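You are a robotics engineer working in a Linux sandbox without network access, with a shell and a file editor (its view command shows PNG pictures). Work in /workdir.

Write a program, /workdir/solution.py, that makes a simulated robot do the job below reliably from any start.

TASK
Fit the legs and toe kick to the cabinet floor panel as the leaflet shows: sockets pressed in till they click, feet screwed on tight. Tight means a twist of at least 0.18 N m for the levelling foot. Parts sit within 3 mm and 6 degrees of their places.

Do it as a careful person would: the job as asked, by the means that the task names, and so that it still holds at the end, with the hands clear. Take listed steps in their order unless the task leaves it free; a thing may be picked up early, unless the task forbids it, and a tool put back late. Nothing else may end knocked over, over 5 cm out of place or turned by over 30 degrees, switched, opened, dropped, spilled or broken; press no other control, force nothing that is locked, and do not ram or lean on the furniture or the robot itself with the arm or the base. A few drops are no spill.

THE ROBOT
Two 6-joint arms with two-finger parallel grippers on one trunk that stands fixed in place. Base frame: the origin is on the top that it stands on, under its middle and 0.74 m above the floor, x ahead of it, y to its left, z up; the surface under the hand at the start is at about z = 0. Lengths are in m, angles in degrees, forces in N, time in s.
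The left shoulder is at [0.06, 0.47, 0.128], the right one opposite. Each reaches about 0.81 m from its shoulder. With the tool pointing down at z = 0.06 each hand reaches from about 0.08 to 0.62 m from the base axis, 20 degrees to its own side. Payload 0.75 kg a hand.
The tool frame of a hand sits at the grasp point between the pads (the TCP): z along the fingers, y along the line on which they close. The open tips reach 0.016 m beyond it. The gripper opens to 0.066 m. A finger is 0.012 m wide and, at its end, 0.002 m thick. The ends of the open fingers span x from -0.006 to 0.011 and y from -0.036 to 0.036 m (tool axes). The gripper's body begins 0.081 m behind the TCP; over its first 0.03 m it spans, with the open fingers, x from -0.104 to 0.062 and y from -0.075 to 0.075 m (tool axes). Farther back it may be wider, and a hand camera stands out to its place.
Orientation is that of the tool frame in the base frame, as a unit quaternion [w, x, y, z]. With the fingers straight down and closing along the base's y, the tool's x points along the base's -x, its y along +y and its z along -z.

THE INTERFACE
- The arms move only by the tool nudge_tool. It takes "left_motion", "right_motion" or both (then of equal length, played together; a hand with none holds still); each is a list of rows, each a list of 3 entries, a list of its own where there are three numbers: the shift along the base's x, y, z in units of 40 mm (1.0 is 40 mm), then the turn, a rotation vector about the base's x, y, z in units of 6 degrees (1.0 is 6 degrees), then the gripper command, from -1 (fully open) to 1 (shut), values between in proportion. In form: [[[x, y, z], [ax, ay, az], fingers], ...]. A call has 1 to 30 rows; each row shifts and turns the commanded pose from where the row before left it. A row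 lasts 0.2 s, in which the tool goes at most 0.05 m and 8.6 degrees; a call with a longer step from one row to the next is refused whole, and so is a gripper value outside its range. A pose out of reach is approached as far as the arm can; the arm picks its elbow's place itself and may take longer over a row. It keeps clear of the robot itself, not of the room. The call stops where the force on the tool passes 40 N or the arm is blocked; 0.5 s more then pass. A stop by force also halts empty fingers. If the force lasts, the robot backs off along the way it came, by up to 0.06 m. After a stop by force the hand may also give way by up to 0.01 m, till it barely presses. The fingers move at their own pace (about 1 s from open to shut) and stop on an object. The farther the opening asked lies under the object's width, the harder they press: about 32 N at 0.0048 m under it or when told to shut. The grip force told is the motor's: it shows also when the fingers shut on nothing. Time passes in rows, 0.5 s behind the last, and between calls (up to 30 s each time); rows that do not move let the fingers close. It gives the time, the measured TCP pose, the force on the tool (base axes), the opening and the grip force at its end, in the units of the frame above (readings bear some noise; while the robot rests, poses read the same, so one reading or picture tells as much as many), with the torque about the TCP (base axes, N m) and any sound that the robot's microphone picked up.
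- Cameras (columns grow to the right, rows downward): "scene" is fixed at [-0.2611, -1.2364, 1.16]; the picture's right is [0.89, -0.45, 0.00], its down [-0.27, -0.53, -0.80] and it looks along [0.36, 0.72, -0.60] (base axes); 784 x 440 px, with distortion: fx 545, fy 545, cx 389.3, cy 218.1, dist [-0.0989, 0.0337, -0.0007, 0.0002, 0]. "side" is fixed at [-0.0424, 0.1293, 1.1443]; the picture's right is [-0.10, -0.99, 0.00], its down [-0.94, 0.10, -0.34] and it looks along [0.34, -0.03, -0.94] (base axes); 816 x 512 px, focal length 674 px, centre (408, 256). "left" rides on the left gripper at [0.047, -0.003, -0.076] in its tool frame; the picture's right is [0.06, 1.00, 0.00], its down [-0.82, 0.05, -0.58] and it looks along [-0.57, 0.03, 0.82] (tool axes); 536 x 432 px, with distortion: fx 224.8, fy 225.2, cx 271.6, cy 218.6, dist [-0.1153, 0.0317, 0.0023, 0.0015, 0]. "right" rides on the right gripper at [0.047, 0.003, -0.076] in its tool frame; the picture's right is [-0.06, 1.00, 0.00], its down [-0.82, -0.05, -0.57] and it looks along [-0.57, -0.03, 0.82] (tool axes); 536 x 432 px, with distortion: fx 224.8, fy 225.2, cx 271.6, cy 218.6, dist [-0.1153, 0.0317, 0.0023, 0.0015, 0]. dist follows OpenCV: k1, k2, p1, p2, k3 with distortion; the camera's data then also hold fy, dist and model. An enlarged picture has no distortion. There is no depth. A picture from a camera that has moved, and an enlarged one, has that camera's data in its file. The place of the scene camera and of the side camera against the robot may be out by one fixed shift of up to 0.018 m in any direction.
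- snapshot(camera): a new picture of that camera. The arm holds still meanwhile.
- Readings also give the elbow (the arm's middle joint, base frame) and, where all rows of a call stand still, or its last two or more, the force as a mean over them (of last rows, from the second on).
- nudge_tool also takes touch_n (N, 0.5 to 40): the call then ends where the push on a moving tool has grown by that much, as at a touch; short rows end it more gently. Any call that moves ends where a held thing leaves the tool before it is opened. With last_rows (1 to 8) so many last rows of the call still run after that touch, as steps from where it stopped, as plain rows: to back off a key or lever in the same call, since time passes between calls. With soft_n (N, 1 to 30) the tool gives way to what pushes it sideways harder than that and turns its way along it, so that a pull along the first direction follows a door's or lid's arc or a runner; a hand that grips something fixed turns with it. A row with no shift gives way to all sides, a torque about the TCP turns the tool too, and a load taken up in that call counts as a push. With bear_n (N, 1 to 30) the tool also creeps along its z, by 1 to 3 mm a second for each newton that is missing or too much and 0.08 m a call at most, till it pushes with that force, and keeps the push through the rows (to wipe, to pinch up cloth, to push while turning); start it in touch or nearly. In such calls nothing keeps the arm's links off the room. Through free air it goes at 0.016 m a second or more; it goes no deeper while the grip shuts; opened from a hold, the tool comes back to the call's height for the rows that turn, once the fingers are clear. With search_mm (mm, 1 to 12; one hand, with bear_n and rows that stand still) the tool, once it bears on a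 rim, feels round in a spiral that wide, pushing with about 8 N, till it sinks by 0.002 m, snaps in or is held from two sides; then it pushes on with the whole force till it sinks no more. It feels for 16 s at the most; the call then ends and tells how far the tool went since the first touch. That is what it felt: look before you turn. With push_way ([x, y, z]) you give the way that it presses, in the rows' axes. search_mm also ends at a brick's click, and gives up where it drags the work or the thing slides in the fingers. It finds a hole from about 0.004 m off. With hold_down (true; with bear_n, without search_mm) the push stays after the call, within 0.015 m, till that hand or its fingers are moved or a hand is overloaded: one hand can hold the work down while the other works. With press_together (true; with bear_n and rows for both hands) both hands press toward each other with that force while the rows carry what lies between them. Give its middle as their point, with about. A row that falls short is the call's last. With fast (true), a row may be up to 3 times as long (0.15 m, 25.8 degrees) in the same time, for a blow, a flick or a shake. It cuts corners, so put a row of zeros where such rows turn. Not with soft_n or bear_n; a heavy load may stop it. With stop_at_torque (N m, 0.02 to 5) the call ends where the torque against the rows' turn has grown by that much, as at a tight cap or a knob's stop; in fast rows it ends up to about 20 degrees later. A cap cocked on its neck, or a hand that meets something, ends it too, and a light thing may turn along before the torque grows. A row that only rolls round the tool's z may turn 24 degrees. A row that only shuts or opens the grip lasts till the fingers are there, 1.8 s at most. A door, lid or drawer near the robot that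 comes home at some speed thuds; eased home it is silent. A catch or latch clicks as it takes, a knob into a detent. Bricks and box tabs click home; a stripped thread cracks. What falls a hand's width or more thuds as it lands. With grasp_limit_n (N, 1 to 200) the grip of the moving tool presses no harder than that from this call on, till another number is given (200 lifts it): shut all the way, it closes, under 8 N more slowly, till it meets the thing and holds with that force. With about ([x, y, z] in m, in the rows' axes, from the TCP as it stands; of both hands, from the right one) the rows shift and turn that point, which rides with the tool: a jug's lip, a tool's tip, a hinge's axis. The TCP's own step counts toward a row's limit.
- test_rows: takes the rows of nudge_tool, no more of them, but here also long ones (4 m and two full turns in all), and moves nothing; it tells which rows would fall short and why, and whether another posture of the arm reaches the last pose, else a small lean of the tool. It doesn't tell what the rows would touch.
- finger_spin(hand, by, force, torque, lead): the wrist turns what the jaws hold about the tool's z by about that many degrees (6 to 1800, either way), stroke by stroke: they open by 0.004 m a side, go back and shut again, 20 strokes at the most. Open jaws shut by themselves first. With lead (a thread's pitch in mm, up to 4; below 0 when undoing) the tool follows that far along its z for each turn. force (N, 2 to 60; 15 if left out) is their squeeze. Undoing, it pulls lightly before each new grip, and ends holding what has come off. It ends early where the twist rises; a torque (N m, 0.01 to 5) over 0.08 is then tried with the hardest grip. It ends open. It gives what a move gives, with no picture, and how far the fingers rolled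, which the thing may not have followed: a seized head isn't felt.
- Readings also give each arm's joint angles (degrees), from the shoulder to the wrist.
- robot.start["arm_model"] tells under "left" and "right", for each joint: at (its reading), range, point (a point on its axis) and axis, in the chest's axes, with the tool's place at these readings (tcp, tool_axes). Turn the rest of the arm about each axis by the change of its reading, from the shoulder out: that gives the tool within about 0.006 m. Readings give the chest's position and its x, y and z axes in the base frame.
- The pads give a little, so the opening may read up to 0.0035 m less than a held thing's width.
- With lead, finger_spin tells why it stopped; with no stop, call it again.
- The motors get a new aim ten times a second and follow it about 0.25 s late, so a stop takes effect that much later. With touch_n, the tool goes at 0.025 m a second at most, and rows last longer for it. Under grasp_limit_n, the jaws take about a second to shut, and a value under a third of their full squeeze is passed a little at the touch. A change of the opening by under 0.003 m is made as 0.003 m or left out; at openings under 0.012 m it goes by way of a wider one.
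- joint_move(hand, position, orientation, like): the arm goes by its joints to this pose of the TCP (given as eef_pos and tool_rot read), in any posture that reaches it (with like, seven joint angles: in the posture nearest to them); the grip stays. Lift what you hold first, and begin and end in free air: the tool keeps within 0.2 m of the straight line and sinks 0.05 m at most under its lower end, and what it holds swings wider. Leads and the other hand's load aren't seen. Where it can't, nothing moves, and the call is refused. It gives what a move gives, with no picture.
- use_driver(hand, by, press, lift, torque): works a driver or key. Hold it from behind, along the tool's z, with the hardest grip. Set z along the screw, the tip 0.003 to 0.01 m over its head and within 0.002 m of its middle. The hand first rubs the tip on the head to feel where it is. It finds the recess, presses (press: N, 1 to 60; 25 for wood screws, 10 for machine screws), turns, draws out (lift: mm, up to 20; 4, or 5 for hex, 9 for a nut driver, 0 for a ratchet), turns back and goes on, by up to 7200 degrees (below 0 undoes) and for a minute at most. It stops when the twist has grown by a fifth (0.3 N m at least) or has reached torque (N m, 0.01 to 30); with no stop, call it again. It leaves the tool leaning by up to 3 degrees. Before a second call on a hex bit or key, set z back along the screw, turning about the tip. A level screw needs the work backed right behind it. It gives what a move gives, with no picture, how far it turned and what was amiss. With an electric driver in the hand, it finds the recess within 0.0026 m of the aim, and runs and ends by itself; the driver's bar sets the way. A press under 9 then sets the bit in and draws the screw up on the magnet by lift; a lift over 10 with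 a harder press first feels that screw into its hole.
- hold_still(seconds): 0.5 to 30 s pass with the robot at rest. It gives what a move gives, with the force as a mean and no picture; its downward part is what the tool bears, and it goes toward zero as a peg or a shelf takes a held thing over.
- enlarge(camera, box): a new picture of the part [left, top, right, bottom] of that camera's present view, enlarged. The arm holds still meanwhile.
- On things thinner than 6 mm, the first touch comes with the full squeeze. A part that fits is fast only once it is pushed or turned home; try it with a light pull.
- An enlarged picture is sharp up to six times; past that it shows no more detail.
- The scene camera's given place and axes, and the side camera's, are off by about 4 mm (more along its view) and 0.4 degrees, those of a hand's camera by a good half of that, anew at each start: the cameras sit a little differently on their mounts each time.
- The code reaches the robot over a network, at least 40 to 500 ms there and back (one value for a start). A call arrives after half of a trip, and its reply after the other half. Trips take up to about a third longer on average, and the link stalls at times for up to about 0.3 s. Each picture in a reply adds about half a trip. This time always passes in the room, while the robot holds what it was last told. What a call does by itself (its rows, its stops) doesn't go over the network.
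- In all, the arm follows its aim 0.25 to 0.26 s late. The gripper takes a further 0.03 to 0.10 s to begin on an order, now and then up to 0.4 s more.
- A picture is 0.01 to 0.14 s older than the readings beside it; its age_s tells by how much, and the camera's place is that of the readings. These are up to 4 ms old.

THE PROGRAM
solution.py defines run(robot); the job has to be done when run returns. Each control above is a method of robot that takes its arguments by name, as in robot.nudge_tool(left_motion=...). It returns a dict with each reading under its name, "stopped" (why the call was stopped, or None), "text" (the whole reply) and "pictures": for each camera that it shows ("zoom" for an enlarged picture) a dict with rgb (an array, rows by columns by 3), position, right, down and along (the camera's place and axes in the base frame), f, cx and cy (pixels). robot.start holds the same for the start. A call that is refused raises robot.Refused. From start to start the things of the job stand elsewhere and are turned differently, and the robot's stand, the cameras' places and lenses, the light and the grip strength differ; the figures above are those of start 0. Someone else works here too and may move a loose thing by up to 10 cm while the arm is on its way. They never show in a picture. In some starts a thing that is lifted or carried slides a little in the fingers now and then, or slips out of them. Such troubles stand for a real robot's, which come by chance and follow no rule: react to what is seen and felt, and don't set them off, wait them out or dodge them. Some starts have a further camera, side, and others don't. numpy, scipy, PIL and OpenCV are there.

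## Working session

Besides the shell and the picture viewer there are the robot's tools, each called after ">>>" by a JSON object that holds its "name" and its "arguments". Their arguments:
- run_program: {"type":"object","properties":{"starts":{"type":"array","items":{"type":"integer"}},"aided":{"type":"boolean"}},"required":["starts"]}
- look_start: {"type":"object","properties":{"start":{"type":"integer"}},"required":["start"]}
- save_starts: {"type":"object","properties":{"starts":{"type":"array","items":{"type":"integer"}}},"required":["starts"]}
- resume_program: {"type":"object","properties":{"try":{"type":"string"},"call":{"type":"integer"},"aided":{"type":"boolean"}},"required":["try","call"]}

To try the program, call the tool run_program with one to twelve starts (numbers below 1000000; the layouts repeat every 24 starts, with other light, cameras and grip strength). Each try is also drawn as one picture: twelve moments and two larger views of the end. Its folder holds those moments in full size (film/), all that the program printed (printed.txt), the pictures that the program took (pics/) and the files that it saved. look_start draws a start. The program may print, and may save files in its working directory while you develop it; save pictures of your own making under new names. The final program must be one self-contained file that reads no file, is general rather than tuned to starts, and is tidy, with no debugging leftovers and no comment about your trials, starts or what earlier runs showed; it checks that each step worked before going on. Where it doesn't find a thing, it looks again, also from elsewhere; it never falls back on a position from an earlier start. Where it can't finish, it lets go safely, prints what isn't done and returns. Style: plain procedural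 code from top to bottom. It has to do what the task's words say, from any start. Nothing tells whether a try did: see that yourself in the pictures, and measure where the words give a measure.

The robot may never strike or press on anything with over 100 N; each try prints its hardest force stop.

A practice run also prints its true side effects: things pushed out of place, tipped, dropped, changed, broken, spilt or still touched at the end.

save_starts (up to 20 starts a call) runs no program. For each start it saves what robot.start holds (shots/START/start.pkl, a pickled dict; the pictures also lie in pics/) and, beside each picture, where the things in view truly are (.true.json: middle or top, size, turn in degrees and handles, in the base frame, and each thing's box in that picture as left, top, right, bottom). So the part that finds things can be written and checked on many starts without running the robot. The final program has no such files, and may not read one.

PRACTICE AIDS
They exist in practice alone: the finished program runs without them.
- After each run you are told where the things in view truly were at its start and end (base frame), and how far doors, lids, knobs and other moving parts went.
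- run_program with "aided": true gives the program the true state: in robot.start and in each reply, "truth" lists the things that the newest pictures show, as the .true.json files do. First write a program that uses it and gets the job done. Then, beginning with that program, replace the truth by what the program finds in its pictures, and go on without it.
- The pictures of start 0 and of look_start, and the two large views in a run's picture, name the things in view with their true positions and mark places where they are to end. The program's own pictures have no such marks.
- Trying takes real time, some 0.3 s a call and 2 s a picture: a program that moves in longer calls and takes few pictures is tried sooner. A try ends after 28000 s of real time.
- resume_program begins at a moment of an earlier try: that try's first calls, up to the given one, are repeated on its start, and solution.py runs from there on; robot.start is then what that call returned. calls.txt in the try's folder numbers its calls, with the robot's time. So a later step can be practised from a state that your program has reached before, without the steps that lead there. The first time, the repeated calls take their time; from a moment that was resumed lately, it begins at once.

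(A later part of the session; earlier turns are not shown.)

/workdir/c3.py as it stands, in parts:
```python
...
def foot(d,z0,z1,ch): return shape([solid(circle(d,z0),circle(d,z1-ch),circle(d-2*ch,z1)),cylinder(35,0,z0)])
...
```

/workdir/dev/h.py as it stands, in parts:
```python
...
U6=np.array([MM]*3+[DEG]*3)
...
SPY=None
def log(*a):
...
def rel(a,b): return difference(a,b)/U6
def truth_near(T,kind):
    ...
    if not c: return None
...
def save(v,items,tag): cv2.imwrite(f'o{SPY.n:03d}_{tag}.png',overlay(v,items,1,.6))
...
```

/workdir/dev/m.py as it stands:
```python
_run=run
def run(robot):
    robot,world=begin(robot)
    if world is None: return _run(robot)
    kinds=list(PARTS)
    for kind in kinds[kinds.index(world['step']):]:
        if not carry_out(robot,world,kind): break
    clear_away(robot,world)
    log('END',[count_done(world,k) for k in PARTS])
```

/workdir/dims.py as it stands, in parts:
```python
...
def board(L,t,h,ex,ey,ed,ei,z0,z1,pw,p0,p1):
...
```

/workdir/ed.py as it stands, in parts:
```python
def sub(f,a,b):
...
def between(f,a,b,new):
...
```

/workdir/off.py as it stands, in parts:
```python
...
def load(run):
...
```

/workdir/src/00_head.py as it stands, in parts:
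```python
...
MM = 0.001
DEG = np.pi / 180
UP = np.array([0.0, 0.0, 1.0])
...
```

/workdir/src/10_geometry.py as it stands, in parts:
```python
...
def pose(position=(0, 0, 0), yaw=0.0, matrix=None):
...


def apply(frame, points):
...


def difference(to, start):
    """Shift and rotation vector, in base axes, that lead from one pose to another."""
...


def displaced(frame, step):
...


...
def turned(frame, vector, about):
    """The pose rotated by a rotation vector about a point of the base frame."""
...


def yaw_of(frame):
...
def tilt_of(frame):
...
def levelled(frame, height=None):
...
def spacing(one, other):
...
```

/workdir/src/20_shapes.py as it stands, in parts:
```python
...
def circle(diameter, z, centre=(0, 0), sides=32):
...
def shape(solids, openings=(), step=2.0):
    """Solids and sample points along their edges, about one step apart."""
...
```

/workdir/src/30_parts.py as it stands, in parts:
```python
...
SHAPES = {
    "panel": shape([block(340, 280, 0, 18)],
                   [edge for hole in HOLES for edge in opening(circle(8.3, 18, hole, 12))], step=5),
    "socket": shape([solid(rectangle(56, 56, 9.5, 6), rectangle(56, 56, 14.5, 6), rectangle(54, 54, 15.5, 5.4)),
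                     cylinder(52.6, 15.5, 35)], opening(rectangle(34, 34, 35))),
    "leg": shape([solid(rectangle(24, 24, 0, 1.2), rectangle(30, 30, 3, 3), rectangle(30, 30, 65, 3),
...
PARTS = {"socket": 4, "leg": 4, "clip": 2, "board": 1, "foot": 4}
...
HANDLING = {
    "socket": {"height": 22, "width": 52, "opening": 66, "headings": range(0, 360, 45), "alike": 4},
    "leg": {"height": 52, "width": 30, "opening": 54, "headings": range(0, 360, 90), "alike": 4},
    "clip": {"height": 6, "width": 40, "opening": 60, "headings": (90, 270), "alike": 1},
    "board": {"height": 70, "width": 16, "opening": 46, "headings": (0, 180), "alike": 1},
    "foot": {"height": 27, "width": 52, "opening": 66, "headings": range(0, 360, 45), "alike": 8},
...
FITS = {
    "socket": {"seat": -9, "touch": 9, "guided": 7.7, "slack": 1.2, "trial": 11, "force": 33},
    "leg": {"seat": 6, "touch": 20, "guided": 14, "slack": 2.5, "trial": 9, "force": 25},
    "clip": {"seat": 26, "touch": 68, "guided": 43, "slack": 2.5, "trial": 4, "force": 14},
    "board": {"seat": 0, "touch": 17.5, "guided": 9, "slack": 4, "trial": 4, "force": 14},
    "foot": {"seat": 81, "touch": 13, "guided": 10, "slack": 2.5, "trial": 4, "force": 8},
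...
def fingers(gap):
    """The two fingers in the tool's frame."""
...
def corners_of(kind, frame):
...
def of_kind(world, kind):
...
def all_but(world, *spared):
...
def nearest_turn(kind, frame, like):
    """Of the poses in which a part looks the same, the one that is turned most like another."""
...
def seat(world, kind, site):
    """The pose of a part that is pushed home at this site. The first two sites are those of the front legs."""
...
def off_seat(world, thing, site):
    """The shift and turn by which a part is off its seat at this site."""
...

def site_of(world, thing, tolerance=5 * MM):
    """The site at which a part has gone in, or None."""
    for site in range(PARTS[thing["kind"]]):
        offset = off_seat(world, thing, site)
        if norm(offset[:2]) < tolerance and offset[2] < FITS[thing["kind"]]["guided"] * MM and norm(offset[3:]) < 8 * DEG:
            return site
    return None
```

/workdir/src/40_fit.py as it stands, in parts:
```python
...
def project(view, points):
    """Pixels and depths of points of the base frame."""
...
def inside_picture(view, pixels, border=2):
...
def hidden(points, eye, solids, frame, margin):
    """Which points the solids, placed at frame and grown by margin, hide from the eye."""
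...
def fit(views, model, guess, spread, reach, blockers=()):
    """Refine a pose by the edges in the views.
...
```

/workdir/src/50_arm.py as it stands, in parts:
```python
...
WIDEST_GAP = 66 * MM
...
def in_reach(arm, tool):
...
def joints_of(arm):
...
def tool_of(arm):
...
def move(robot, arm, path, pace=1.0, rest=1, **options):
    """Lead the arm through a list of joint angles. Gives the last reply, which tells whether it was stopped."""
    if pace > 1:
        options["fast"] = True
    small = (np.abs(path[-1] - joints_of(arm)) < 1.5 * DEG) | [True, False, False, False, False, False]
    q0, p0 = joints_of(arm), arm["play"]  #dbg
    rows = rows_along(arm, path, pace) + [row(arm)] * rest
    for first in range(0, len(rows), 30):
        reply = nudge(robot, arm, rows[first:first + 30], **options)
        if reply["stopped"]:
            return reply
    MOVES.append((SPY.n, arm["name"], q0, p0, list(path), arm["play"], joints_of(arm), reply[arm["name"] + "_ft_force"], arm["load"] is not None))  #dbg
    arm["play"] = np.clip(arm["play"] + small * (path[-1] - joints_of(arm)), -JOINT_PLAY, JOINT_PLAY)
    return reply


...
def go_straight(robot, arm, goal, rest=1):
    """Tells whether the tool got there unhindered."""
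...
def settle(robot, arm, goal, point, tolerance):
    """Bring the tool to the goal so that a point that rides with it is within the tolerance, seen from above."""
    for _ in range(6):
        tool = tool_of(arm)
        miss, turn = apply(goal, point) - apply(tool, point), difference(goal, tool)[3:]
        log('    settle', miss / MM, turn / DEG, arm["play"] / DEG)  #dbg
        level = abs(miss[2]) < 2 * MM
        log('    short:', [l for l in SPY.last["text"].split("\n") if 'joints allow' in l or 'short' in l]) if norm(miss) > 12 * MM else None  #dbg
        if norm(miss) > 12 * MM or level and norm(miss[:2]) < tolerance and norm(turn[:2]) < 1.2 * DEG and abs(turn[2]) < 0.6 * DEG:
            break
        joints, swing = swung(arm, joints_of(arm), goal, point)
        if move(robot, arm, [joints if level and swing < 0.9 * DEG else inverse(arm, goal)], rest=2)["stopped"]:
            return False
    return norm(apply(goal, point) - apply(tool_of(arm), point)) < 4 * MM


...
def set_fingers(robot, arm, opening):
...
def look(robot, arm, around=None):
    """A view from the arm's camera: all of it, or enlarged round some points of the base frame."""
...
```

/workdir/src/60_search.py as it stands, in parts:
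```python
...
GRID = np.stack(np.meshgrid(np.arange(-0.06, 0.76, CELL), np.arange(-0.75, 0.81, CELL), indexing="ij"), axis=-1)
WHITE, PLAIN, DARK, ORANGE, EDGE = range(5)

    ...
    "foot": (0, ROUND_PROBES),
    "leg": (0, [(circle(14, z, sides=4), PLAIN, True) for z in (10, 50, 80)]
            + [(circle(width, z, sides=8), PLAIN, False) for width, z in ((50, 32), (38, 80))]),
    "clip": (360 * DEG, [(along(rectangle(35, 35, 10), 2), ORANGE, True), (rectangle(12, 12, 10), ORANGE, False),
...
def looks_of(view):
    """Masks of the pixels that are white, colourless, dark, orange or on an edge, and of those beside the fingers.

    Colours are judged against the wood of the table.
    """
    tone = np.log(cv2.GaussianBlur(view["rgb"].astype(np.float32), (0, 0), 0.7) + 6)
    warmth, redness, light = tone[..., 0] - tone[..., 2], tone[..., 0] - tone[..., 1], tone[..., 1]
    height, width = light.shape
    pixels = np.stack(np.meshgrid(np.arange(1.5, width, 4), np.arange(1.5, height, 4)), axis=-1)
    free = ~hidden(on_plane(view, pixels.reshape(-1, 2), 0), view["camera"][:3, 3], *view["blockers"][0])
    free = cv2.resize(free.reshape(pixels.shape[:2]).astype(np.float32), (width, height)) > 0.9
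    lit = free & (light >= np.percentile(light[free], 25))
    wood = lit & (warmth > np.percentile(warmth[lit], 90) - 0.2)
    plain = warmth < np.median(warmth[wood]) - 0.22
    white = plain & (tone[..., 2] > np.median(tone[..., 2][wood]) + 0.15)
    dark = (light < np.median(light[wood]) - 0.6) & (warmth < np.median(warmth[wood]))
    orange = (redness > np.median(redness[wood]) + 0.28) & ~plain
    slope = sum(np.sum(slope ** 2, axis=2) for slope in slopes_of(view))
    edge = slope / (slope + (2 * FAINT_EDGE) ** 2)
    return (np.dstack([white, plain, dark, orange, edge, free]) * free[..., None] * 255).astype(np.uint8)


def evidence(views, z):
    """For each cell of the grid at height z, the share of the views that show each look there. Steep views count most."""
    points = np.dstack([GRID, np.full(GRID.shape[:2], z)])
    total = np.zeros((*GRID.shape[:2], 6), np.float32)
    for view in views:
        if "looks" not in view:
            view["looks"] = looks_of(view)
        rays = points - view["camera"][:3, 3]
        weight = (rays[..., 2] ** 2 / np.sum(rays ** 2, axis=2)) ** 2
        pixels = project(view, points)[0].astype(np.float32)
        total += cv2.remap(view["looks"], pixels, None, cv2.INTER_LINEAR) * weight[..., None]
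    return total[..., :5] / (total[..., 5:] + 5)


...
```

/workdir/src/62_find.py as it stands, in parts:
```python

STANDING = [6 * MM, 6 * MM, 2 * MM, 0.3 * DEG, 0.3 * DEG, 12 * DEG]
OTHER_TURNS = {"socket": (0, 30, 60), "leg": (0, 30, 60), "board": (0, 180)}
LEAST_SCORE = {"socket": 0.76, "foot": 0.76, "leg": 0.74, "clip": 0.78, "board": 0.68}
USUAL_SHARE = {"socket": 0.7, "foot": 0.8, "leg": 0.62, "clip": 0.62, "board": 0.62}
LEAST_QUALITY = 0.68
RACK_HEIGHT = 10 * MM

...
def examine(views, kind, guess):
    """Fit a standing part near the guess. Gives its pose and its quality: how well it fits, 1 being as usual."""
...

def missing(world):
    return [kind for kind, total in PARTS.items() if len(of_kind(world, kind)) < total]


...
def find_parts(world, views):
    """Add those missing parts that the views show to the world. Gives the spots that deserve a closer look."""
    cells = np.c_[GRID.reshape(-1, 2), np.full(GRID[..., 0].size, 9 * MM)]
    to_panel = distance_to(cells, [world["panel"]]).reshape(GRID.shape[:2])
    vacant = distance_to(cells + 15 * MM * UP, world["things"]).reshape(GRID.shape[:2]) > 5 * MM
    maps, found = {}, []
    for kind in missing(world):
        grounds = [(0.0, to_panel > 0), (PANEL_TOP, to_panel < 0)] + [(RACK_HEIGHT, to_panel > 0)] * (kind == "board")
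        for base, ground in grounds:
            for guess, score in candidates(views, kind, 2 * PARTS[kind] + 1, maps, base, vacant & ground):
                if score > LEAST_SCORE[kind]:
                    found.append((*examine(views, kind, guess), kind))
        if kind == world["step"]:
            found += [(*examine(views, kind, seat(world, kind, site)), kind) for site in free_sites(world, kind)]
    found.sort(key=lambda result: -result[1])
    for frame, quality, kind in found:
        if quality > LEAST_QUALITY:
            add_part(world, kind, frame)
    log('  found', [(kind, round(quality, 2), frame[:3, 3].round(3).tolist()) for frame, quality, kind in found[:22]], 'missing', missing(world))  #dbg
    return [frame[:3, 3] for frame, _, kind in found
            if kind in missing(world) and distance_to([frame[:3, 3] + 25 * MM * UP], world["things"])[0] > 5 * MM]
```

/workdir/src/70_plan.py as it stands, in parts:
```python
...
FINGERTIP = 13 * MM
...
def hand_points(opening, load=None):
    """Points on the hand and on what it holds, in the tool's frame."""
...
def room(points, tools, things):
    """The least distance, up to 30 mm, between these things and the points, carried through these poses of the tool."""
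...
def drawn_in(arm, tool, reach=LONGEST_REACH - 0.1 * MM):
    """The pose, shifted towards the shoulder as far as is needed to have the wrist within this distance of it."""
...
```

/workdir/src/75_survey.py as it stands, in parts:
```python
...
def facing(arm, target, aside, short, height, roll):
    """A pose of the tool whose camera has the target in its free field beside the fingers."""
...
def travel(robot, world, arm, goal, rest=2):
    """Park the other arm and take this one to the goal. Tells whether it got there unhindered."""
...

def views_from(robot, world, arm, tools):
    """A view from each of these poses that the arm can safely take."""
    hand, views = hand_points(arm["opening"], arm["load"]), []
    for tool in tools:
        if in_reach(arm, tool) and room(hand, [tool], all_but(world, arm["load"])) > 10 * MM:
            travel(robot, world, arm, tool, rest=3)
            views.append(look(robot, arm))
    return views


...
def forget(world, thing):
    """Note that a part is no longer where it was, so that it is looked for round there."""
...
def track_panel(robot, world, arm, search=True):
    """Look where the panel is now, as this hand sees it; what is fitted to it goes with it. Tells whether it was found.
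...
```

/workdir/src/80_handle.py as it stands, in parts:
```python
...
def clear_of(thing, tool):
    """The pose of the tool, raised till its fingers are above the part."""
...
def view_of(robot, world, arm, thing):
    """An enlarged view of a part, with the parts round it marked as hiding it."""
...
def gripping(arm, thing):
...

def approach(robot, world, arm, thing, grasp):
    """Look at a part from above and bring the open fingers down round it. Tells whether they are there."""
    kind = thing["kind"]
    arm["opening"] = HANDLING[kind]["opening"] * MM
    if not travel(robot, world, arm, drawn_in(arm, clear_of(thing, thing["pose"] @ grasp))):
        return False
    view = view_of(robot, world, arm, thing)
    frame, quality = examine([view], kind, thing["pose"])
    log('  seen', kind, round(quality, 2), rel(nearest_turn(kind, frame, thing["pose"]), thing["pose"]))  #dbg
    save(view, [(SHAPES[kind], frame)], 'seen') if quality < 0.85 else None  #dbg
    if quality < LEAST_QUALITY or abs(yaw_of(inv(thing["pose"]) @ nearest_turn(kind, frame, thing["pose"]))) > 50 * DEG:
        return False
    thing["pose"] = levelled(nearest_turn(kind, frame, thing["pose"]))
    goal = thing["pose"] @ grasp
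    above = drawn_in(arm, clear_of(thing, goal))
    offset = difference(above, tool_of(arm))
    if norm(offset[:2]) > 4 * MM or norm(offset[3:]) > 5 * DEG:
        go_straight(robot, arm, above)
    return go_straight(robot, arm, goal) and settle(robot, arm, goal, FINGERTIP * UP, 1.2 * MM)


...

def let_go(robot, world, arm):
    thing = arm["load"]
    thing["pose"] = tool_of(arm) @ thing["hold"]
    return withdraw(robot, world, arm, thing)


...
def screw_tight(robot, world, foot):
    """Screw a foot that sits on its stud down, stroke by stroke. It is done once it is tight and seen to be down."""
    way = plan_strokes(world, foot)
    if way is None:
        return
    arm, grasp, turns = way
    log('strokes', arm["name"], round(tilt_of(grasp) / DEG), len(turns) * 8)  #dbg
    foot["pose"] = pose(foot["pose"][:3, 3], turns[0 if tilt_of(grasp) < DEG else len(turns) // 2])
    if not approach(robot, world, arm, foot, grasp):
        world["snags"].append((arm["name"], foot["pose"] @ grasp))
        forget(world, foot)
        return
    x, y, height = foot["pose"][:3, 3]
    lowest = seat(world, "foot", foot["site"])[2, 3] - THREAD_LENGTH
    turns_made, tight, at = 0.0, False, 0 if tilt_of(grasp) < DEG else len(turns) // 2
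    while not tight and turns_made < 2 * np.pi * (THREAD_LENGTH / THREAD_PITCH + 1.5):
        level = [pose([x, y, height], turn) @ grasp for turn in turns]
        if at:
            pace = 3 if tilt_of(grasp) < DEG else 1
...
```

```bash
cd /workdir; cp -r src src_030; cat > e.py <<'E'
from ed import *
# grey look
sub('60_search.py','WHITE, PLAIN, DARK, ORANGE, EDGE = range(5)','WHITE, PLAIN, GREY, DARK, ORANGE, EDGE = range(6)')
sub('60_search.py','[(circle(14, z, sides=4), PLAIN, True)','[(circle(14, z, sides=4), GREY, True)')
sub('60_search.py','(circle(width, z, sides=8), PLAIN, False)','(circle(width, z, sides=8), GREY, False)')
sub('60_search.py','white, colourless, dark, orange or on an edge, and of those beside the fingers.','white, colourless, grey, dark, orange or on an edge, and of those beside the fingers.')
sub('60_search.py','    dark = (light','    grey = plain & (light < np.median(light[wood]))\n    dark = (light')
sub('60_search.py','[white, plain, dark,','[white, plain, grey, dark,')
sub('60_search.py','(*GRID.shape[:2], 6)','(*GRID.shape[:2], 7)')
sub('60_search.py','total[..., :5] / (total[..., 5:] + 5)','total[..., :6] / (total[..., 6:] + 5)')
sub('62_find.py','''    maps, found = {}, []
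''','''    vacant &= np.any([norm(GRID - arm["shoulder"][:2], axis=2) < 0.72 for arm in world["arms"]], axis=0)
    maps, found = {}, []
''')
# close fits
sub('62_find.py','''STANDING = [6 * MM, 6 * MM, 2 * MM, 0.3 * DEG, 0.3 * DEG, 12 * DEG]
''','''# How far a guess may be out, in x, y, z and about them.
STANDING = [6 * MM, 6 * MM, 2 * MM, 0.3 * DEG, 0.3 * DEG, 12 * DEG]
RELEASED = [3 * MM] * 3 + [DEG, DEG, 3 * DEG]
HELD = [3 * MM] * 3 + [2 * DEG] * 3
SLID = [5 * MM] * 3 + [6 * DEG] * 3

SHIFTS = np.array([[0, 0, 0], [4, 0, 0], [-4, 0, 0], [0, 4, 0], [0, -4, 0], [0, 0, 7], [0, 0, -7]]) * MM
''')
sub('62_find.py','LEAST_QUALITY = 0.68\n','CLOSE_SHARE = {"socket": 0.76, "foot": 0.69, "leg": 0.72, "clip": 0.87, "board": 0.6}\nLEAST_QUALITY = 0.68\n')
sub('62_find.py','def missing(world):','''def fit_close(view, kind, guess, spread, others, wider):
    """A part's pose in a close view, or None. If it fits poorly at the guess, the others are tried with a wider spread."""
    fits = [fit([view], SHAPES[kind], guess, spread, spread[0] + MM)]
    if fits[0][1] < 0.9 * CLOSE_SHARE[kind]:
        fits += [fit([view], SHAPES[kind], other, wider, wider[0] + MM) for other in others]
    frame, share, _ = max(fits, key=lambda result: result[1] + 0.04 * (result is fits[0]))
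    log('  ' + ('load' if spread is HELD else 'left' if spread is RELEASED else 'seen'), kind, round(share / CLOSE_SHARE[kind], 2), rel(nearest_turn(kind, frame, guess), guess), round(fits[0][1] / CLOSE_SHARE[kind], 2), truth_near(frame, kind) or '')  #dbg
    save(view, [(SHAPES[kind], frame)], 'close') if len(fits) > 1 else None  #dbg
    return nearest_turn(kind, frame, guess) if share > 0.74 * CLOSE_SHARE[kind] else None


def missing(world):''')
between('30_parts.py','def site_of(',None,'''def site_of(world, thing, tolerance=6.5 * MM):
    """The site at which a part has gone in, or None."""
    kind = thing["kind"]
    for site in range(PARTS[kind]):
        offset = off_seat(world, thing, site)
        shifts = corners_of(kind, thing["pose"]) - corners_of(kind, displaced(thing["pose"], -offset * [1, 1, 0, 0, 0, 1]))
        if norm(shifts, axis=1).max() < tolerance and offset[2] < FITS[kind]["guided"] * MM and tilt_of(thing["pose"]) < 8 * DEG:
            return site
    return None
''')
sub('50_arm.py','''    small = (np.abs(path[-1] - joints_of(arm)) < 1.5 * DEG) | [True, False, False, False, False, False]
''','''    # Where a joint moves little, what it falls short by shows its play; not so while a nearly straight elbow swings.
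    telling = (np.abs(path[-1] - joints_of(arm)) < 1.5 * DEG) | [True, False, False, False, False, False]
    telling[1] &= telling[2] or min(path[-1][2], joints_of(arm)[2]) > 55 * DEG
''')
sub('50_arm.py','arm["play"] + small *','arm["play"] + telling *')
between('50_arm.py','    for _ in range(6):\n        tool = tool_of(arm)\n        miss','        joints, swing = swung','''    before = np.full(3, np.inf)
    for _ in range(6):
        tool = tool_of(arm)
        miss, turn = apply(goal, point) - apply(tool, point), difference(goal, tool)[3:]
        log('    settle', miss / MM, turn / DEG, arm["play"] / DEG)  #dbg
        log('    short:', [l for l in SPY.last["text"].split("\\n") if 'short' in l]) if norm(miss) > 12 * MM else None  #dbg
        level, aligned_ = abs(miss[2]) < 2 * MM, norm(turn[:2]) < 1.2 * DEG and abs(turn[2]) < 0.6 * DEG
        hindered = norm(miss) > 18 * MM or norm(miss) > 6 * MM and norm(miss - before) < 1 * MM
        if hindered or level and aligned_ and norm(miss[:2]) < tolerance:
            break
        before = miss
'''.replace('aligned_','upright'))
sub('75_survey.py','''def views_from(robot, world, arm, tools):
    """A view from each of these poses that the arm can safely take."""
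    hand, views = hand_points(arm["opening"], arm["load"]), []
    for tool in tools:
        if in_reach(arm, tool) and room(hand, [tool], all_but(world, arm["load"])) > 10 * MM:
            travel(robot, world, arm, tool, rest=3)
            views.append(look(robot, arm))
    return views
''','''def safe_among(world, arm, tools):
    """Those of these poses that the arm can take with room to spare."""
    hand, others = hand_points(arm["opening"], arm["load"]), all_but(world, arm["load"])
    return [tool for tool in tools if in_reach(arm, tool) and room(hand, [tool], others) > 10 * MM]


def views_from(robot, world, arm, tools):
    """A view from each of these poses that the arm can safely take."""
    views = []
    for tool in safe_among(world, arm, tools):
        travel(robot, world, arm, tool, rest=3)
        views.append(look(robot, arm))
    return views
''')
between('80_handle.py','def approach(','def let_go(','''def locate(robot, world, arm, thing, spread):
    """Measure where a part stands under the hand. Tells whether it is there; if not, it has to be found anew."""
    kind, guess = thing["kind"], levelled(thing["pose"])
    others = [guess @ pose(shift, turn * DEG) for turn in OTHER_TURNS.get(kind, (0,)) for shift in SHIFTS[:5]]
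    frame = fit_close(view_of(robot, world, arm, thing), kind, guess, spread, others, STANDING)
    if frame is None:
        forget(world, thing)
        return False
    thing["pose"] = levelled(frame)
    return True


def locate_board(robot, world, arm, board):
    """Like locate, but from the board's side: a view along it hardly tells where its ends are."""
    guess = board["pose"] = levelled(board["pose"])
    tools = [facing(arm, apply(guess, 60 * MM * UP), 0, short, 0.26, roll)
             for short in (0.08, 0.16) for roll in range(-105, 106, 15)]
    for tool in sorted(safe_among(world, arm, tools), key=lambda tool: -abs(tool[:3, 1] @ guess[:3, 0]))[:2]:
        travel(robot, world, arm, tool, rest=3)
        view = view_of(robot, world, arm, board)
        fits = [examine([view], "board", guess @ pose([shift * MM, 0, 0])) for shift in range(-24, 25, 8)]
        frame, quality = max(fits, key=lambda result: result[1])
        log('  across', round(quality, 2), difference(inv(guess) @ frame, pose()) / U6, np.array([q for _, q in fits]), truth_near(frame, 'board') or '')  #dbg
        save(view, [(SHAPES["board"], frame)], 'across')  #dbg
        if quality > 0.8:
            board["pose"] = levelled(frame)
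            return True
    forget(world, board)
    return False


def note_snag(world, arm, thing, grasp):
    """Note that this grasp has failed, and that the part may have been pushed."""
    world["snags"].append((arm["name"], thing["pose"] @ grasp))
    forget(world, thing)


def approach(robot, world, arm, thing, grasp):
    """Look at a part from above and bring the open fingers down round it. Tells whether they are there."""
    def as_planned():
        return abs(yaw_of(inv(planned) @ thing["pose"])) < 50 * DEG

    planned, arm["opening"] = thing["pose"], HANDLING[thing["kind"]]["opening"] * MM
    if thing["kind"] == "board" and not (locate_board(robot, world, arm, thing) and as_planned()):
        return False
    if travel(robot, world, arm, drawn_in(arm, clear_of(thing, thing["pose"] @ grasp))):
        if not (locate(robot, world, arm, thing, STANDING) and as_planned()):
            return False
        goal = thing["pose"] @ grasp
        above = drawn_in(arm, clear_of(thing, goal))
        offset = difference(above, tool_of(arm))
        if norm(offset[:2]) > 4 * MM or norm(offset[3:]) > 5 * DEG:
            go_straight(robot, arm, above)
        if go_straight(robot, arm, goal) and settle(robot, arm, goal, FINGERTIP * UP, 1.2 * MM):
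            return True
    note_snag(world, arm, thing, grasp)
    return False


def take(robot, world, arm, thing, grasp):
    """Grip a part. Tells whether it is in the hand."""
    if not approach(robot, world, arm, thing, grasp):
        return False
    set_fingers(robot, arm, 0)
    log('  gap', round(arm["gap"] / MM, 1), rel(tool_of(arm), thing["pose"] @ grasp))  #dbg
    if not gripping(arm, thing):
        set_fingers(robot, arm, WIDEST_GAP)
        note_snag(world, arm, thing, grasp)
        return False
    arm["load"], thing["hold"] = thing, inv(tool_of(arm)) @ thing["pose"]
    return True


def check_load(robot, world, arm):
    """Measure how the part sits in the hand, where it may have slid. Tells whether it was found there."""
    thing = arm["load"]
    thing["pose"] = tool_of(arm) @ thing["hold"]
    view, tool = view_of(robot, world, arm, thing), tool_of(arm)
    slides = [pose(shift) for shift in SHIFTS]
    slides += [turned(pose(), [0, turn * DEG, 0], FINGERTIP * UP) for turn in (12, -12, 25, -25)]
    frame = fit_close(view, thing["kind"], tool @ thing["hold"], HELD, [tool @ slide @ thing["hold"] for slide in slides], SLID)
    if frame is None or not gripping(arm, thing):
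        return False
    thing["pose"], thing["hold"] = frame, inv(tool) @ frame
    return True


def withdraw(robot, world, arm, thing):
    """Open the fingers, rise and look where the part has stayed. Tells whether it was seen there."""
    kind, arm["load"] = thing["kind"], None
    set_fingers(robot, arm, HANDLING[kind]["opening"] * MM)
    go_straight(robot, arm, drawn_in(arm, clear_of(thing, tool_of(arm))), rest=2)
    if not (locate_board(robot, world, arm, thing) if kind == "board" else locate(robot, world, arm, thing, RELEASED)):
        return False
    thing["site"] = None
    if site_of(world, thing, 20 * MM) is not None:
        track_panel(robot, world, arm)
        thing["site"] = site_of(world, thing)
    return True


''')
sub('80_handle.py','''    if not approach(robot, world, arm, foot, grasp):
        world["snags"].append((arm["name"], foot["pose"] @ grasp))
        forget(world, foot)
        return
''','''    if not approach(robot, world, arm, foot, grasp):
        return
''')
E
python e.py; python build.py dev/h.py dev/m.py; cat > l3.py <<'E'
from vw import *
import os
S.forget=S._forget
for d in sorted(glob.glob('runs/030_*')):
    run=os.path.basename(d); w,V=pickle.load(open(f'/tmp/sv_{run}.pkl','rb'))
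    old=[t for t in w['things'] if t['kind'] in PARTS]; w['things']=[t for t in w['things'] if t['kind'] not in PARTS]; w['step']=None
    find_parts(w,V)
    far=[(o['kind'],round(min(spacing(o['pose'],t['pose']) for t in of_kind(w,o['kind']))/MM)) for o in old if of_kind(w,o['kind'])]
    b=of_kind(w,'board')[0]; out=[]
    for name,G in (('loose',b['pose']),('seat',seat(w,'board',0))):
      for arm in w['arms']:
        tools = [facing(arm, apply(G, 60 * MM * UP), 0, short, 0.26, roll) for short in (0.08, 0.16) for roll in range(-105, 106, 15)]
        T=sorted(safe_among(w, arm, tools), key=lambda tool: -abs(tool[:3, 1] @ G[:3, 0]))[:2]
        if name=='loose' and arm['side']<0: continue
        v={'rgb':V[0]['rgb'],'f':200,'centre':V[0]['centre'],'camera':T[0]@arm['mount']} if T else None
        c=corners_of('board',G)
        out.append(f"{len(T)} {abs(T[0][:3,1]@G[:3,0]):.2f} {(inside_picture(v,project(v,c)[0])&~hidden(c,v['camera'][:3,3],fingers(.046),T[0],2*MM)).mean():.2f}" if T else '-')
    print(run[-2:],missing(w),[x for x in far if x[1]>3],*out,sep=' | ')
E
python l3.py
```

```text
25 | [] | [] | 2 0.96 1.00 | 2 0.97 1.00 | 2 0.74 1.00
26 | [] | [] | 2 0.95 1.00 | 2 0.97 1.00 | 2 0.96 1.00
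27 | ['leg'] | [('leg', 101)] | 2 0.93 1.00 | 2 0.89 1.00 | 2 0.95 1.00
30 | [] | [] | 2 0.93 1.00 | 2 0.93 1.00 | 2 0.94 1.00
31 | [] | [] | 2 0.94 1.00 | 2 0.96 1.00 | 2 0.81 1.00
33 | [] | [] | 2 0.98 1.00 | 2 0.87 1.00 | 2 0.96 1.00
34 | [] | [] | 2 0.94 1.00 | 2 0.98 1.00 | 2 0.98 1.00
35 | [] | [] | 2 0.95 1.00 | 2 0.96 1.00 | 2 0.81 1.00
36 | [] | [] | 2 0.93 1.00 | 2 0.95 1.00 | 2 0.87 1.00
41 | [] | [] | 2 0.93 1.00 | 2 0.91 1.00 | 2 0.95 1.00
43 | [] | [] | 2 0.94 1.00 | 2 0.97 1.00 | 2 0.76 1.00
44 | [] | [] | 2 0.93 1.00 | 2 0.95 1.00 | 2 0.88 1.00
```

```bash
cd /workdir && ls && wc -l src/*.py && cat build.py && cat dev/h.py dev/m.py
```

```text
an1.pkl
an1.py
an2.py
an3.py
an4.py
an5.py
an6.py
an7.py
b1.py
b2.py
b3.py
b4.py
build.py
c1.py
c2.py
c3.py
conc.txt
dev
dims.py
e.py
ed.py
k1.py
k2.py
k3.py
k4.py
kin0.py
kin1.py
l1.py
l2.py
l3.py
lay.py
lg.py
lib.py
mem.py
mon.sh
mont.py
mv.py
off.py
pic.py
pics
pl.py
plot.py
pm.py
q1.py
resume.txt
runs
shots
solution.py
src
src_030
src_old1
st1.py
start0
sv.py
t1.py
t2.py
t3.pkl
t3.py
t4.py
truth.py
v
vw.py
   15 src/00_head.py
   58 src/10_geometry.py
   64 src/20_shapes.py
  125 src/30_parts.py
  119 src/40_fit.py
  245 src/50_arm.py
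  100 src/60_search.py
   86 src/62_find.py
   53 src/65_calib.py
  180 src/70_plan.py
  178 src/75_survey.py
  352 src/80_handle.py
   78 src/90_main.py
 1653 total
import glob,sys,re
s=''.join(open(f).read() for f in sorted(glob.glob('/workdir/src/*.py')))
if sys.argv[1:]==['final']:
    s=''.join(l for l in s.splitlines(True) if not l.rstrip().endswith('#dbg'))
else:
    for f in sys.argv[1:]: s+='\n\n'+open(f).read()
compile(s,'solution.py','exec')
open('/workdir/solution.py','w').write(s)
import pickle,os,time,sys
np.set_printoptions(suppress=True,linewidth=200,precision=2)
U6=np.array([MM]*3+[DEG]*3)
class Spy:
    def __init__(s,robot,n=0): s.r=robot; s.start=robot.start; s.n=n; s.t=robot.start.get('time',0); s.Refused=robot.Refused; s.truth=robot.start.get('truth'); s.last=robot.start
    def __getattr__(s,k):
        f=getattr(s.r,k)
        def g(**kw):
            r=f(**kw); s.n+=1; s.t=r.get('time',s.t)
            if 'time' in r: s.last=r
            if r.get('truth'): s.truth=r['truth']
            o={a:b for a,b in kw.items() if not a.endswith('_motion') and a not in('box','camera','push_way')}
            extra=[l for l in r['text'].split('\n') if not l.startswith(('left_','right_','time','chest')) and 'joints allow' not in l] if k!='enlarge' else []
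            if r.get('stopped') or any('heard' in l.lower() for l in extra): log('  call',k,o,'|',' '.join(extra)[:700])
            return r
        return g
SPY=None
def log(*a):
    with open('log.txt','a') as f: print(f'[{SPY.n} {SPY.t:.0f}]',*a,file=f)
def slim(v): return {k:x for k,x in v.items() if k not in('slopes','looks','arm')}|{'name':v['arm']['name']}
MOVES=[]
def checkpoint(world,tag=''):
    pickle.dump(MOVES,open('moves.pkl','wb'))
    pickle.dump(world,open(f'ck{SPY.n}.pkl','wb')); log('checkpoint',tag)
def begin(robot):
    global SPY
    if 'arm_model' in robot.start and robot.start['time']==0: SPY=Spy(robot); return SPY,None
    run,n=open('/workdir/resume.txt').read().split()[:2]; SPY=Spy(robot,int(n))
    w=pickle.load(open(f'/workdir/runs/{run}/ck{n}.pkl','rb')); w.setdefault('snags',[])
    for a in w['arms']: a.setdefault('clicked',False)
    return SPY,w
def overlay(v,items,sc=1,gamma=.7):
    im=(255*(v['rgb'][:,:,::-1]/255.)**gamma).astype(np.uint8); im=cv2.resize(im,None,fx=sc,fy=sc,interpolation=cv2.INTER_CUBIC)
    for it in items:
        m,T=it[:2]; col=it[2] if len(it)>2 else (0,255,0)
        for u in project(v,apply(T,visible_edges(v,m,T,it[3] if len(it)>3 else ())[:,:3]))[0]: cv2.circle(im,tuple(np.round(((u+.5)*sc-.5)*8).astype(int)),6,col,-1,cv2.LINE_AA,3)
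    return im
def tpose(t):
    T=pose([*t['centre'][:2],t['foot_top_z'][0]],t['yaw']*DEG)
    if t['name'].endswith('clip'): T=T@pose([0,-.0125,0])
    if t['name'].endswith('board'): T=T@pose([0,.01,0])
    return t['name'].split()[-1],T
def rel(a,b): return difference(a,b)/U6
def truth_near(T,kind):
    c=[tpose(t)[1:]+(t,) for t in SPY.truth or () if t['name'].endswith(kind)]
    if not c: return None
    F,t=min(c,key=lambda x:spacing(x[0],T)); return t['centre'],t['yaw'],t['tilt'],t['foot_top_z']
def save(v,items,tag): cv2.imwrite(f'o{SPY.n:03d}_{tag}.png',overlay(v,items,1,.6))
def surveyed(world,views):
    for th in world['things'][3:]:
        if SPY.start.get('truth'):
            k,T=min([tpose(t) for t in SPY.start['truth']],key=lambda x:spacing(x[1],th['pose'])); log(th['kind'],k,th['pose'][:3,3],difference(th['pose'],T)[:3]/MM)
        else: log(th['kind'],th['pose'][:3,3],round(yaw_of(th['pose'])/DEG))
    if os.path.exists('/workdir/keepviews'): pickle.dump((SPY.start,world,[slim(v) for v in views]),open('z.pkl','wb'))
def save_views(world,views): pickle.dump((world,[slim(v) for v in views]),open(f'views{SPY.n}.pkl','wb'))
_forget=forget
LOST=[0]
def forget(world,thing):
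    LOST[0]+=1; _forget(world,thing)
    if LOST[0]>5: raise SystemError('too many losses')
_aside=put_aside
def put_aside(*a):
    LOST[0]+=1; _aside(*a)
    if LOST[0]>5: raise SystemError('too many losses')
_run=run
def run(robot):
    robot,world=begin(robot)
    if world is None: return _run(robot)
    kinds=list(PARTS)
    for kind in kinds[kinds.index(world['step']):]:
        if not carry_out(robot,world,kind): break
    clear_away(robot,world)
    log('END',[count_done(world,k) for k in PARTS])
```

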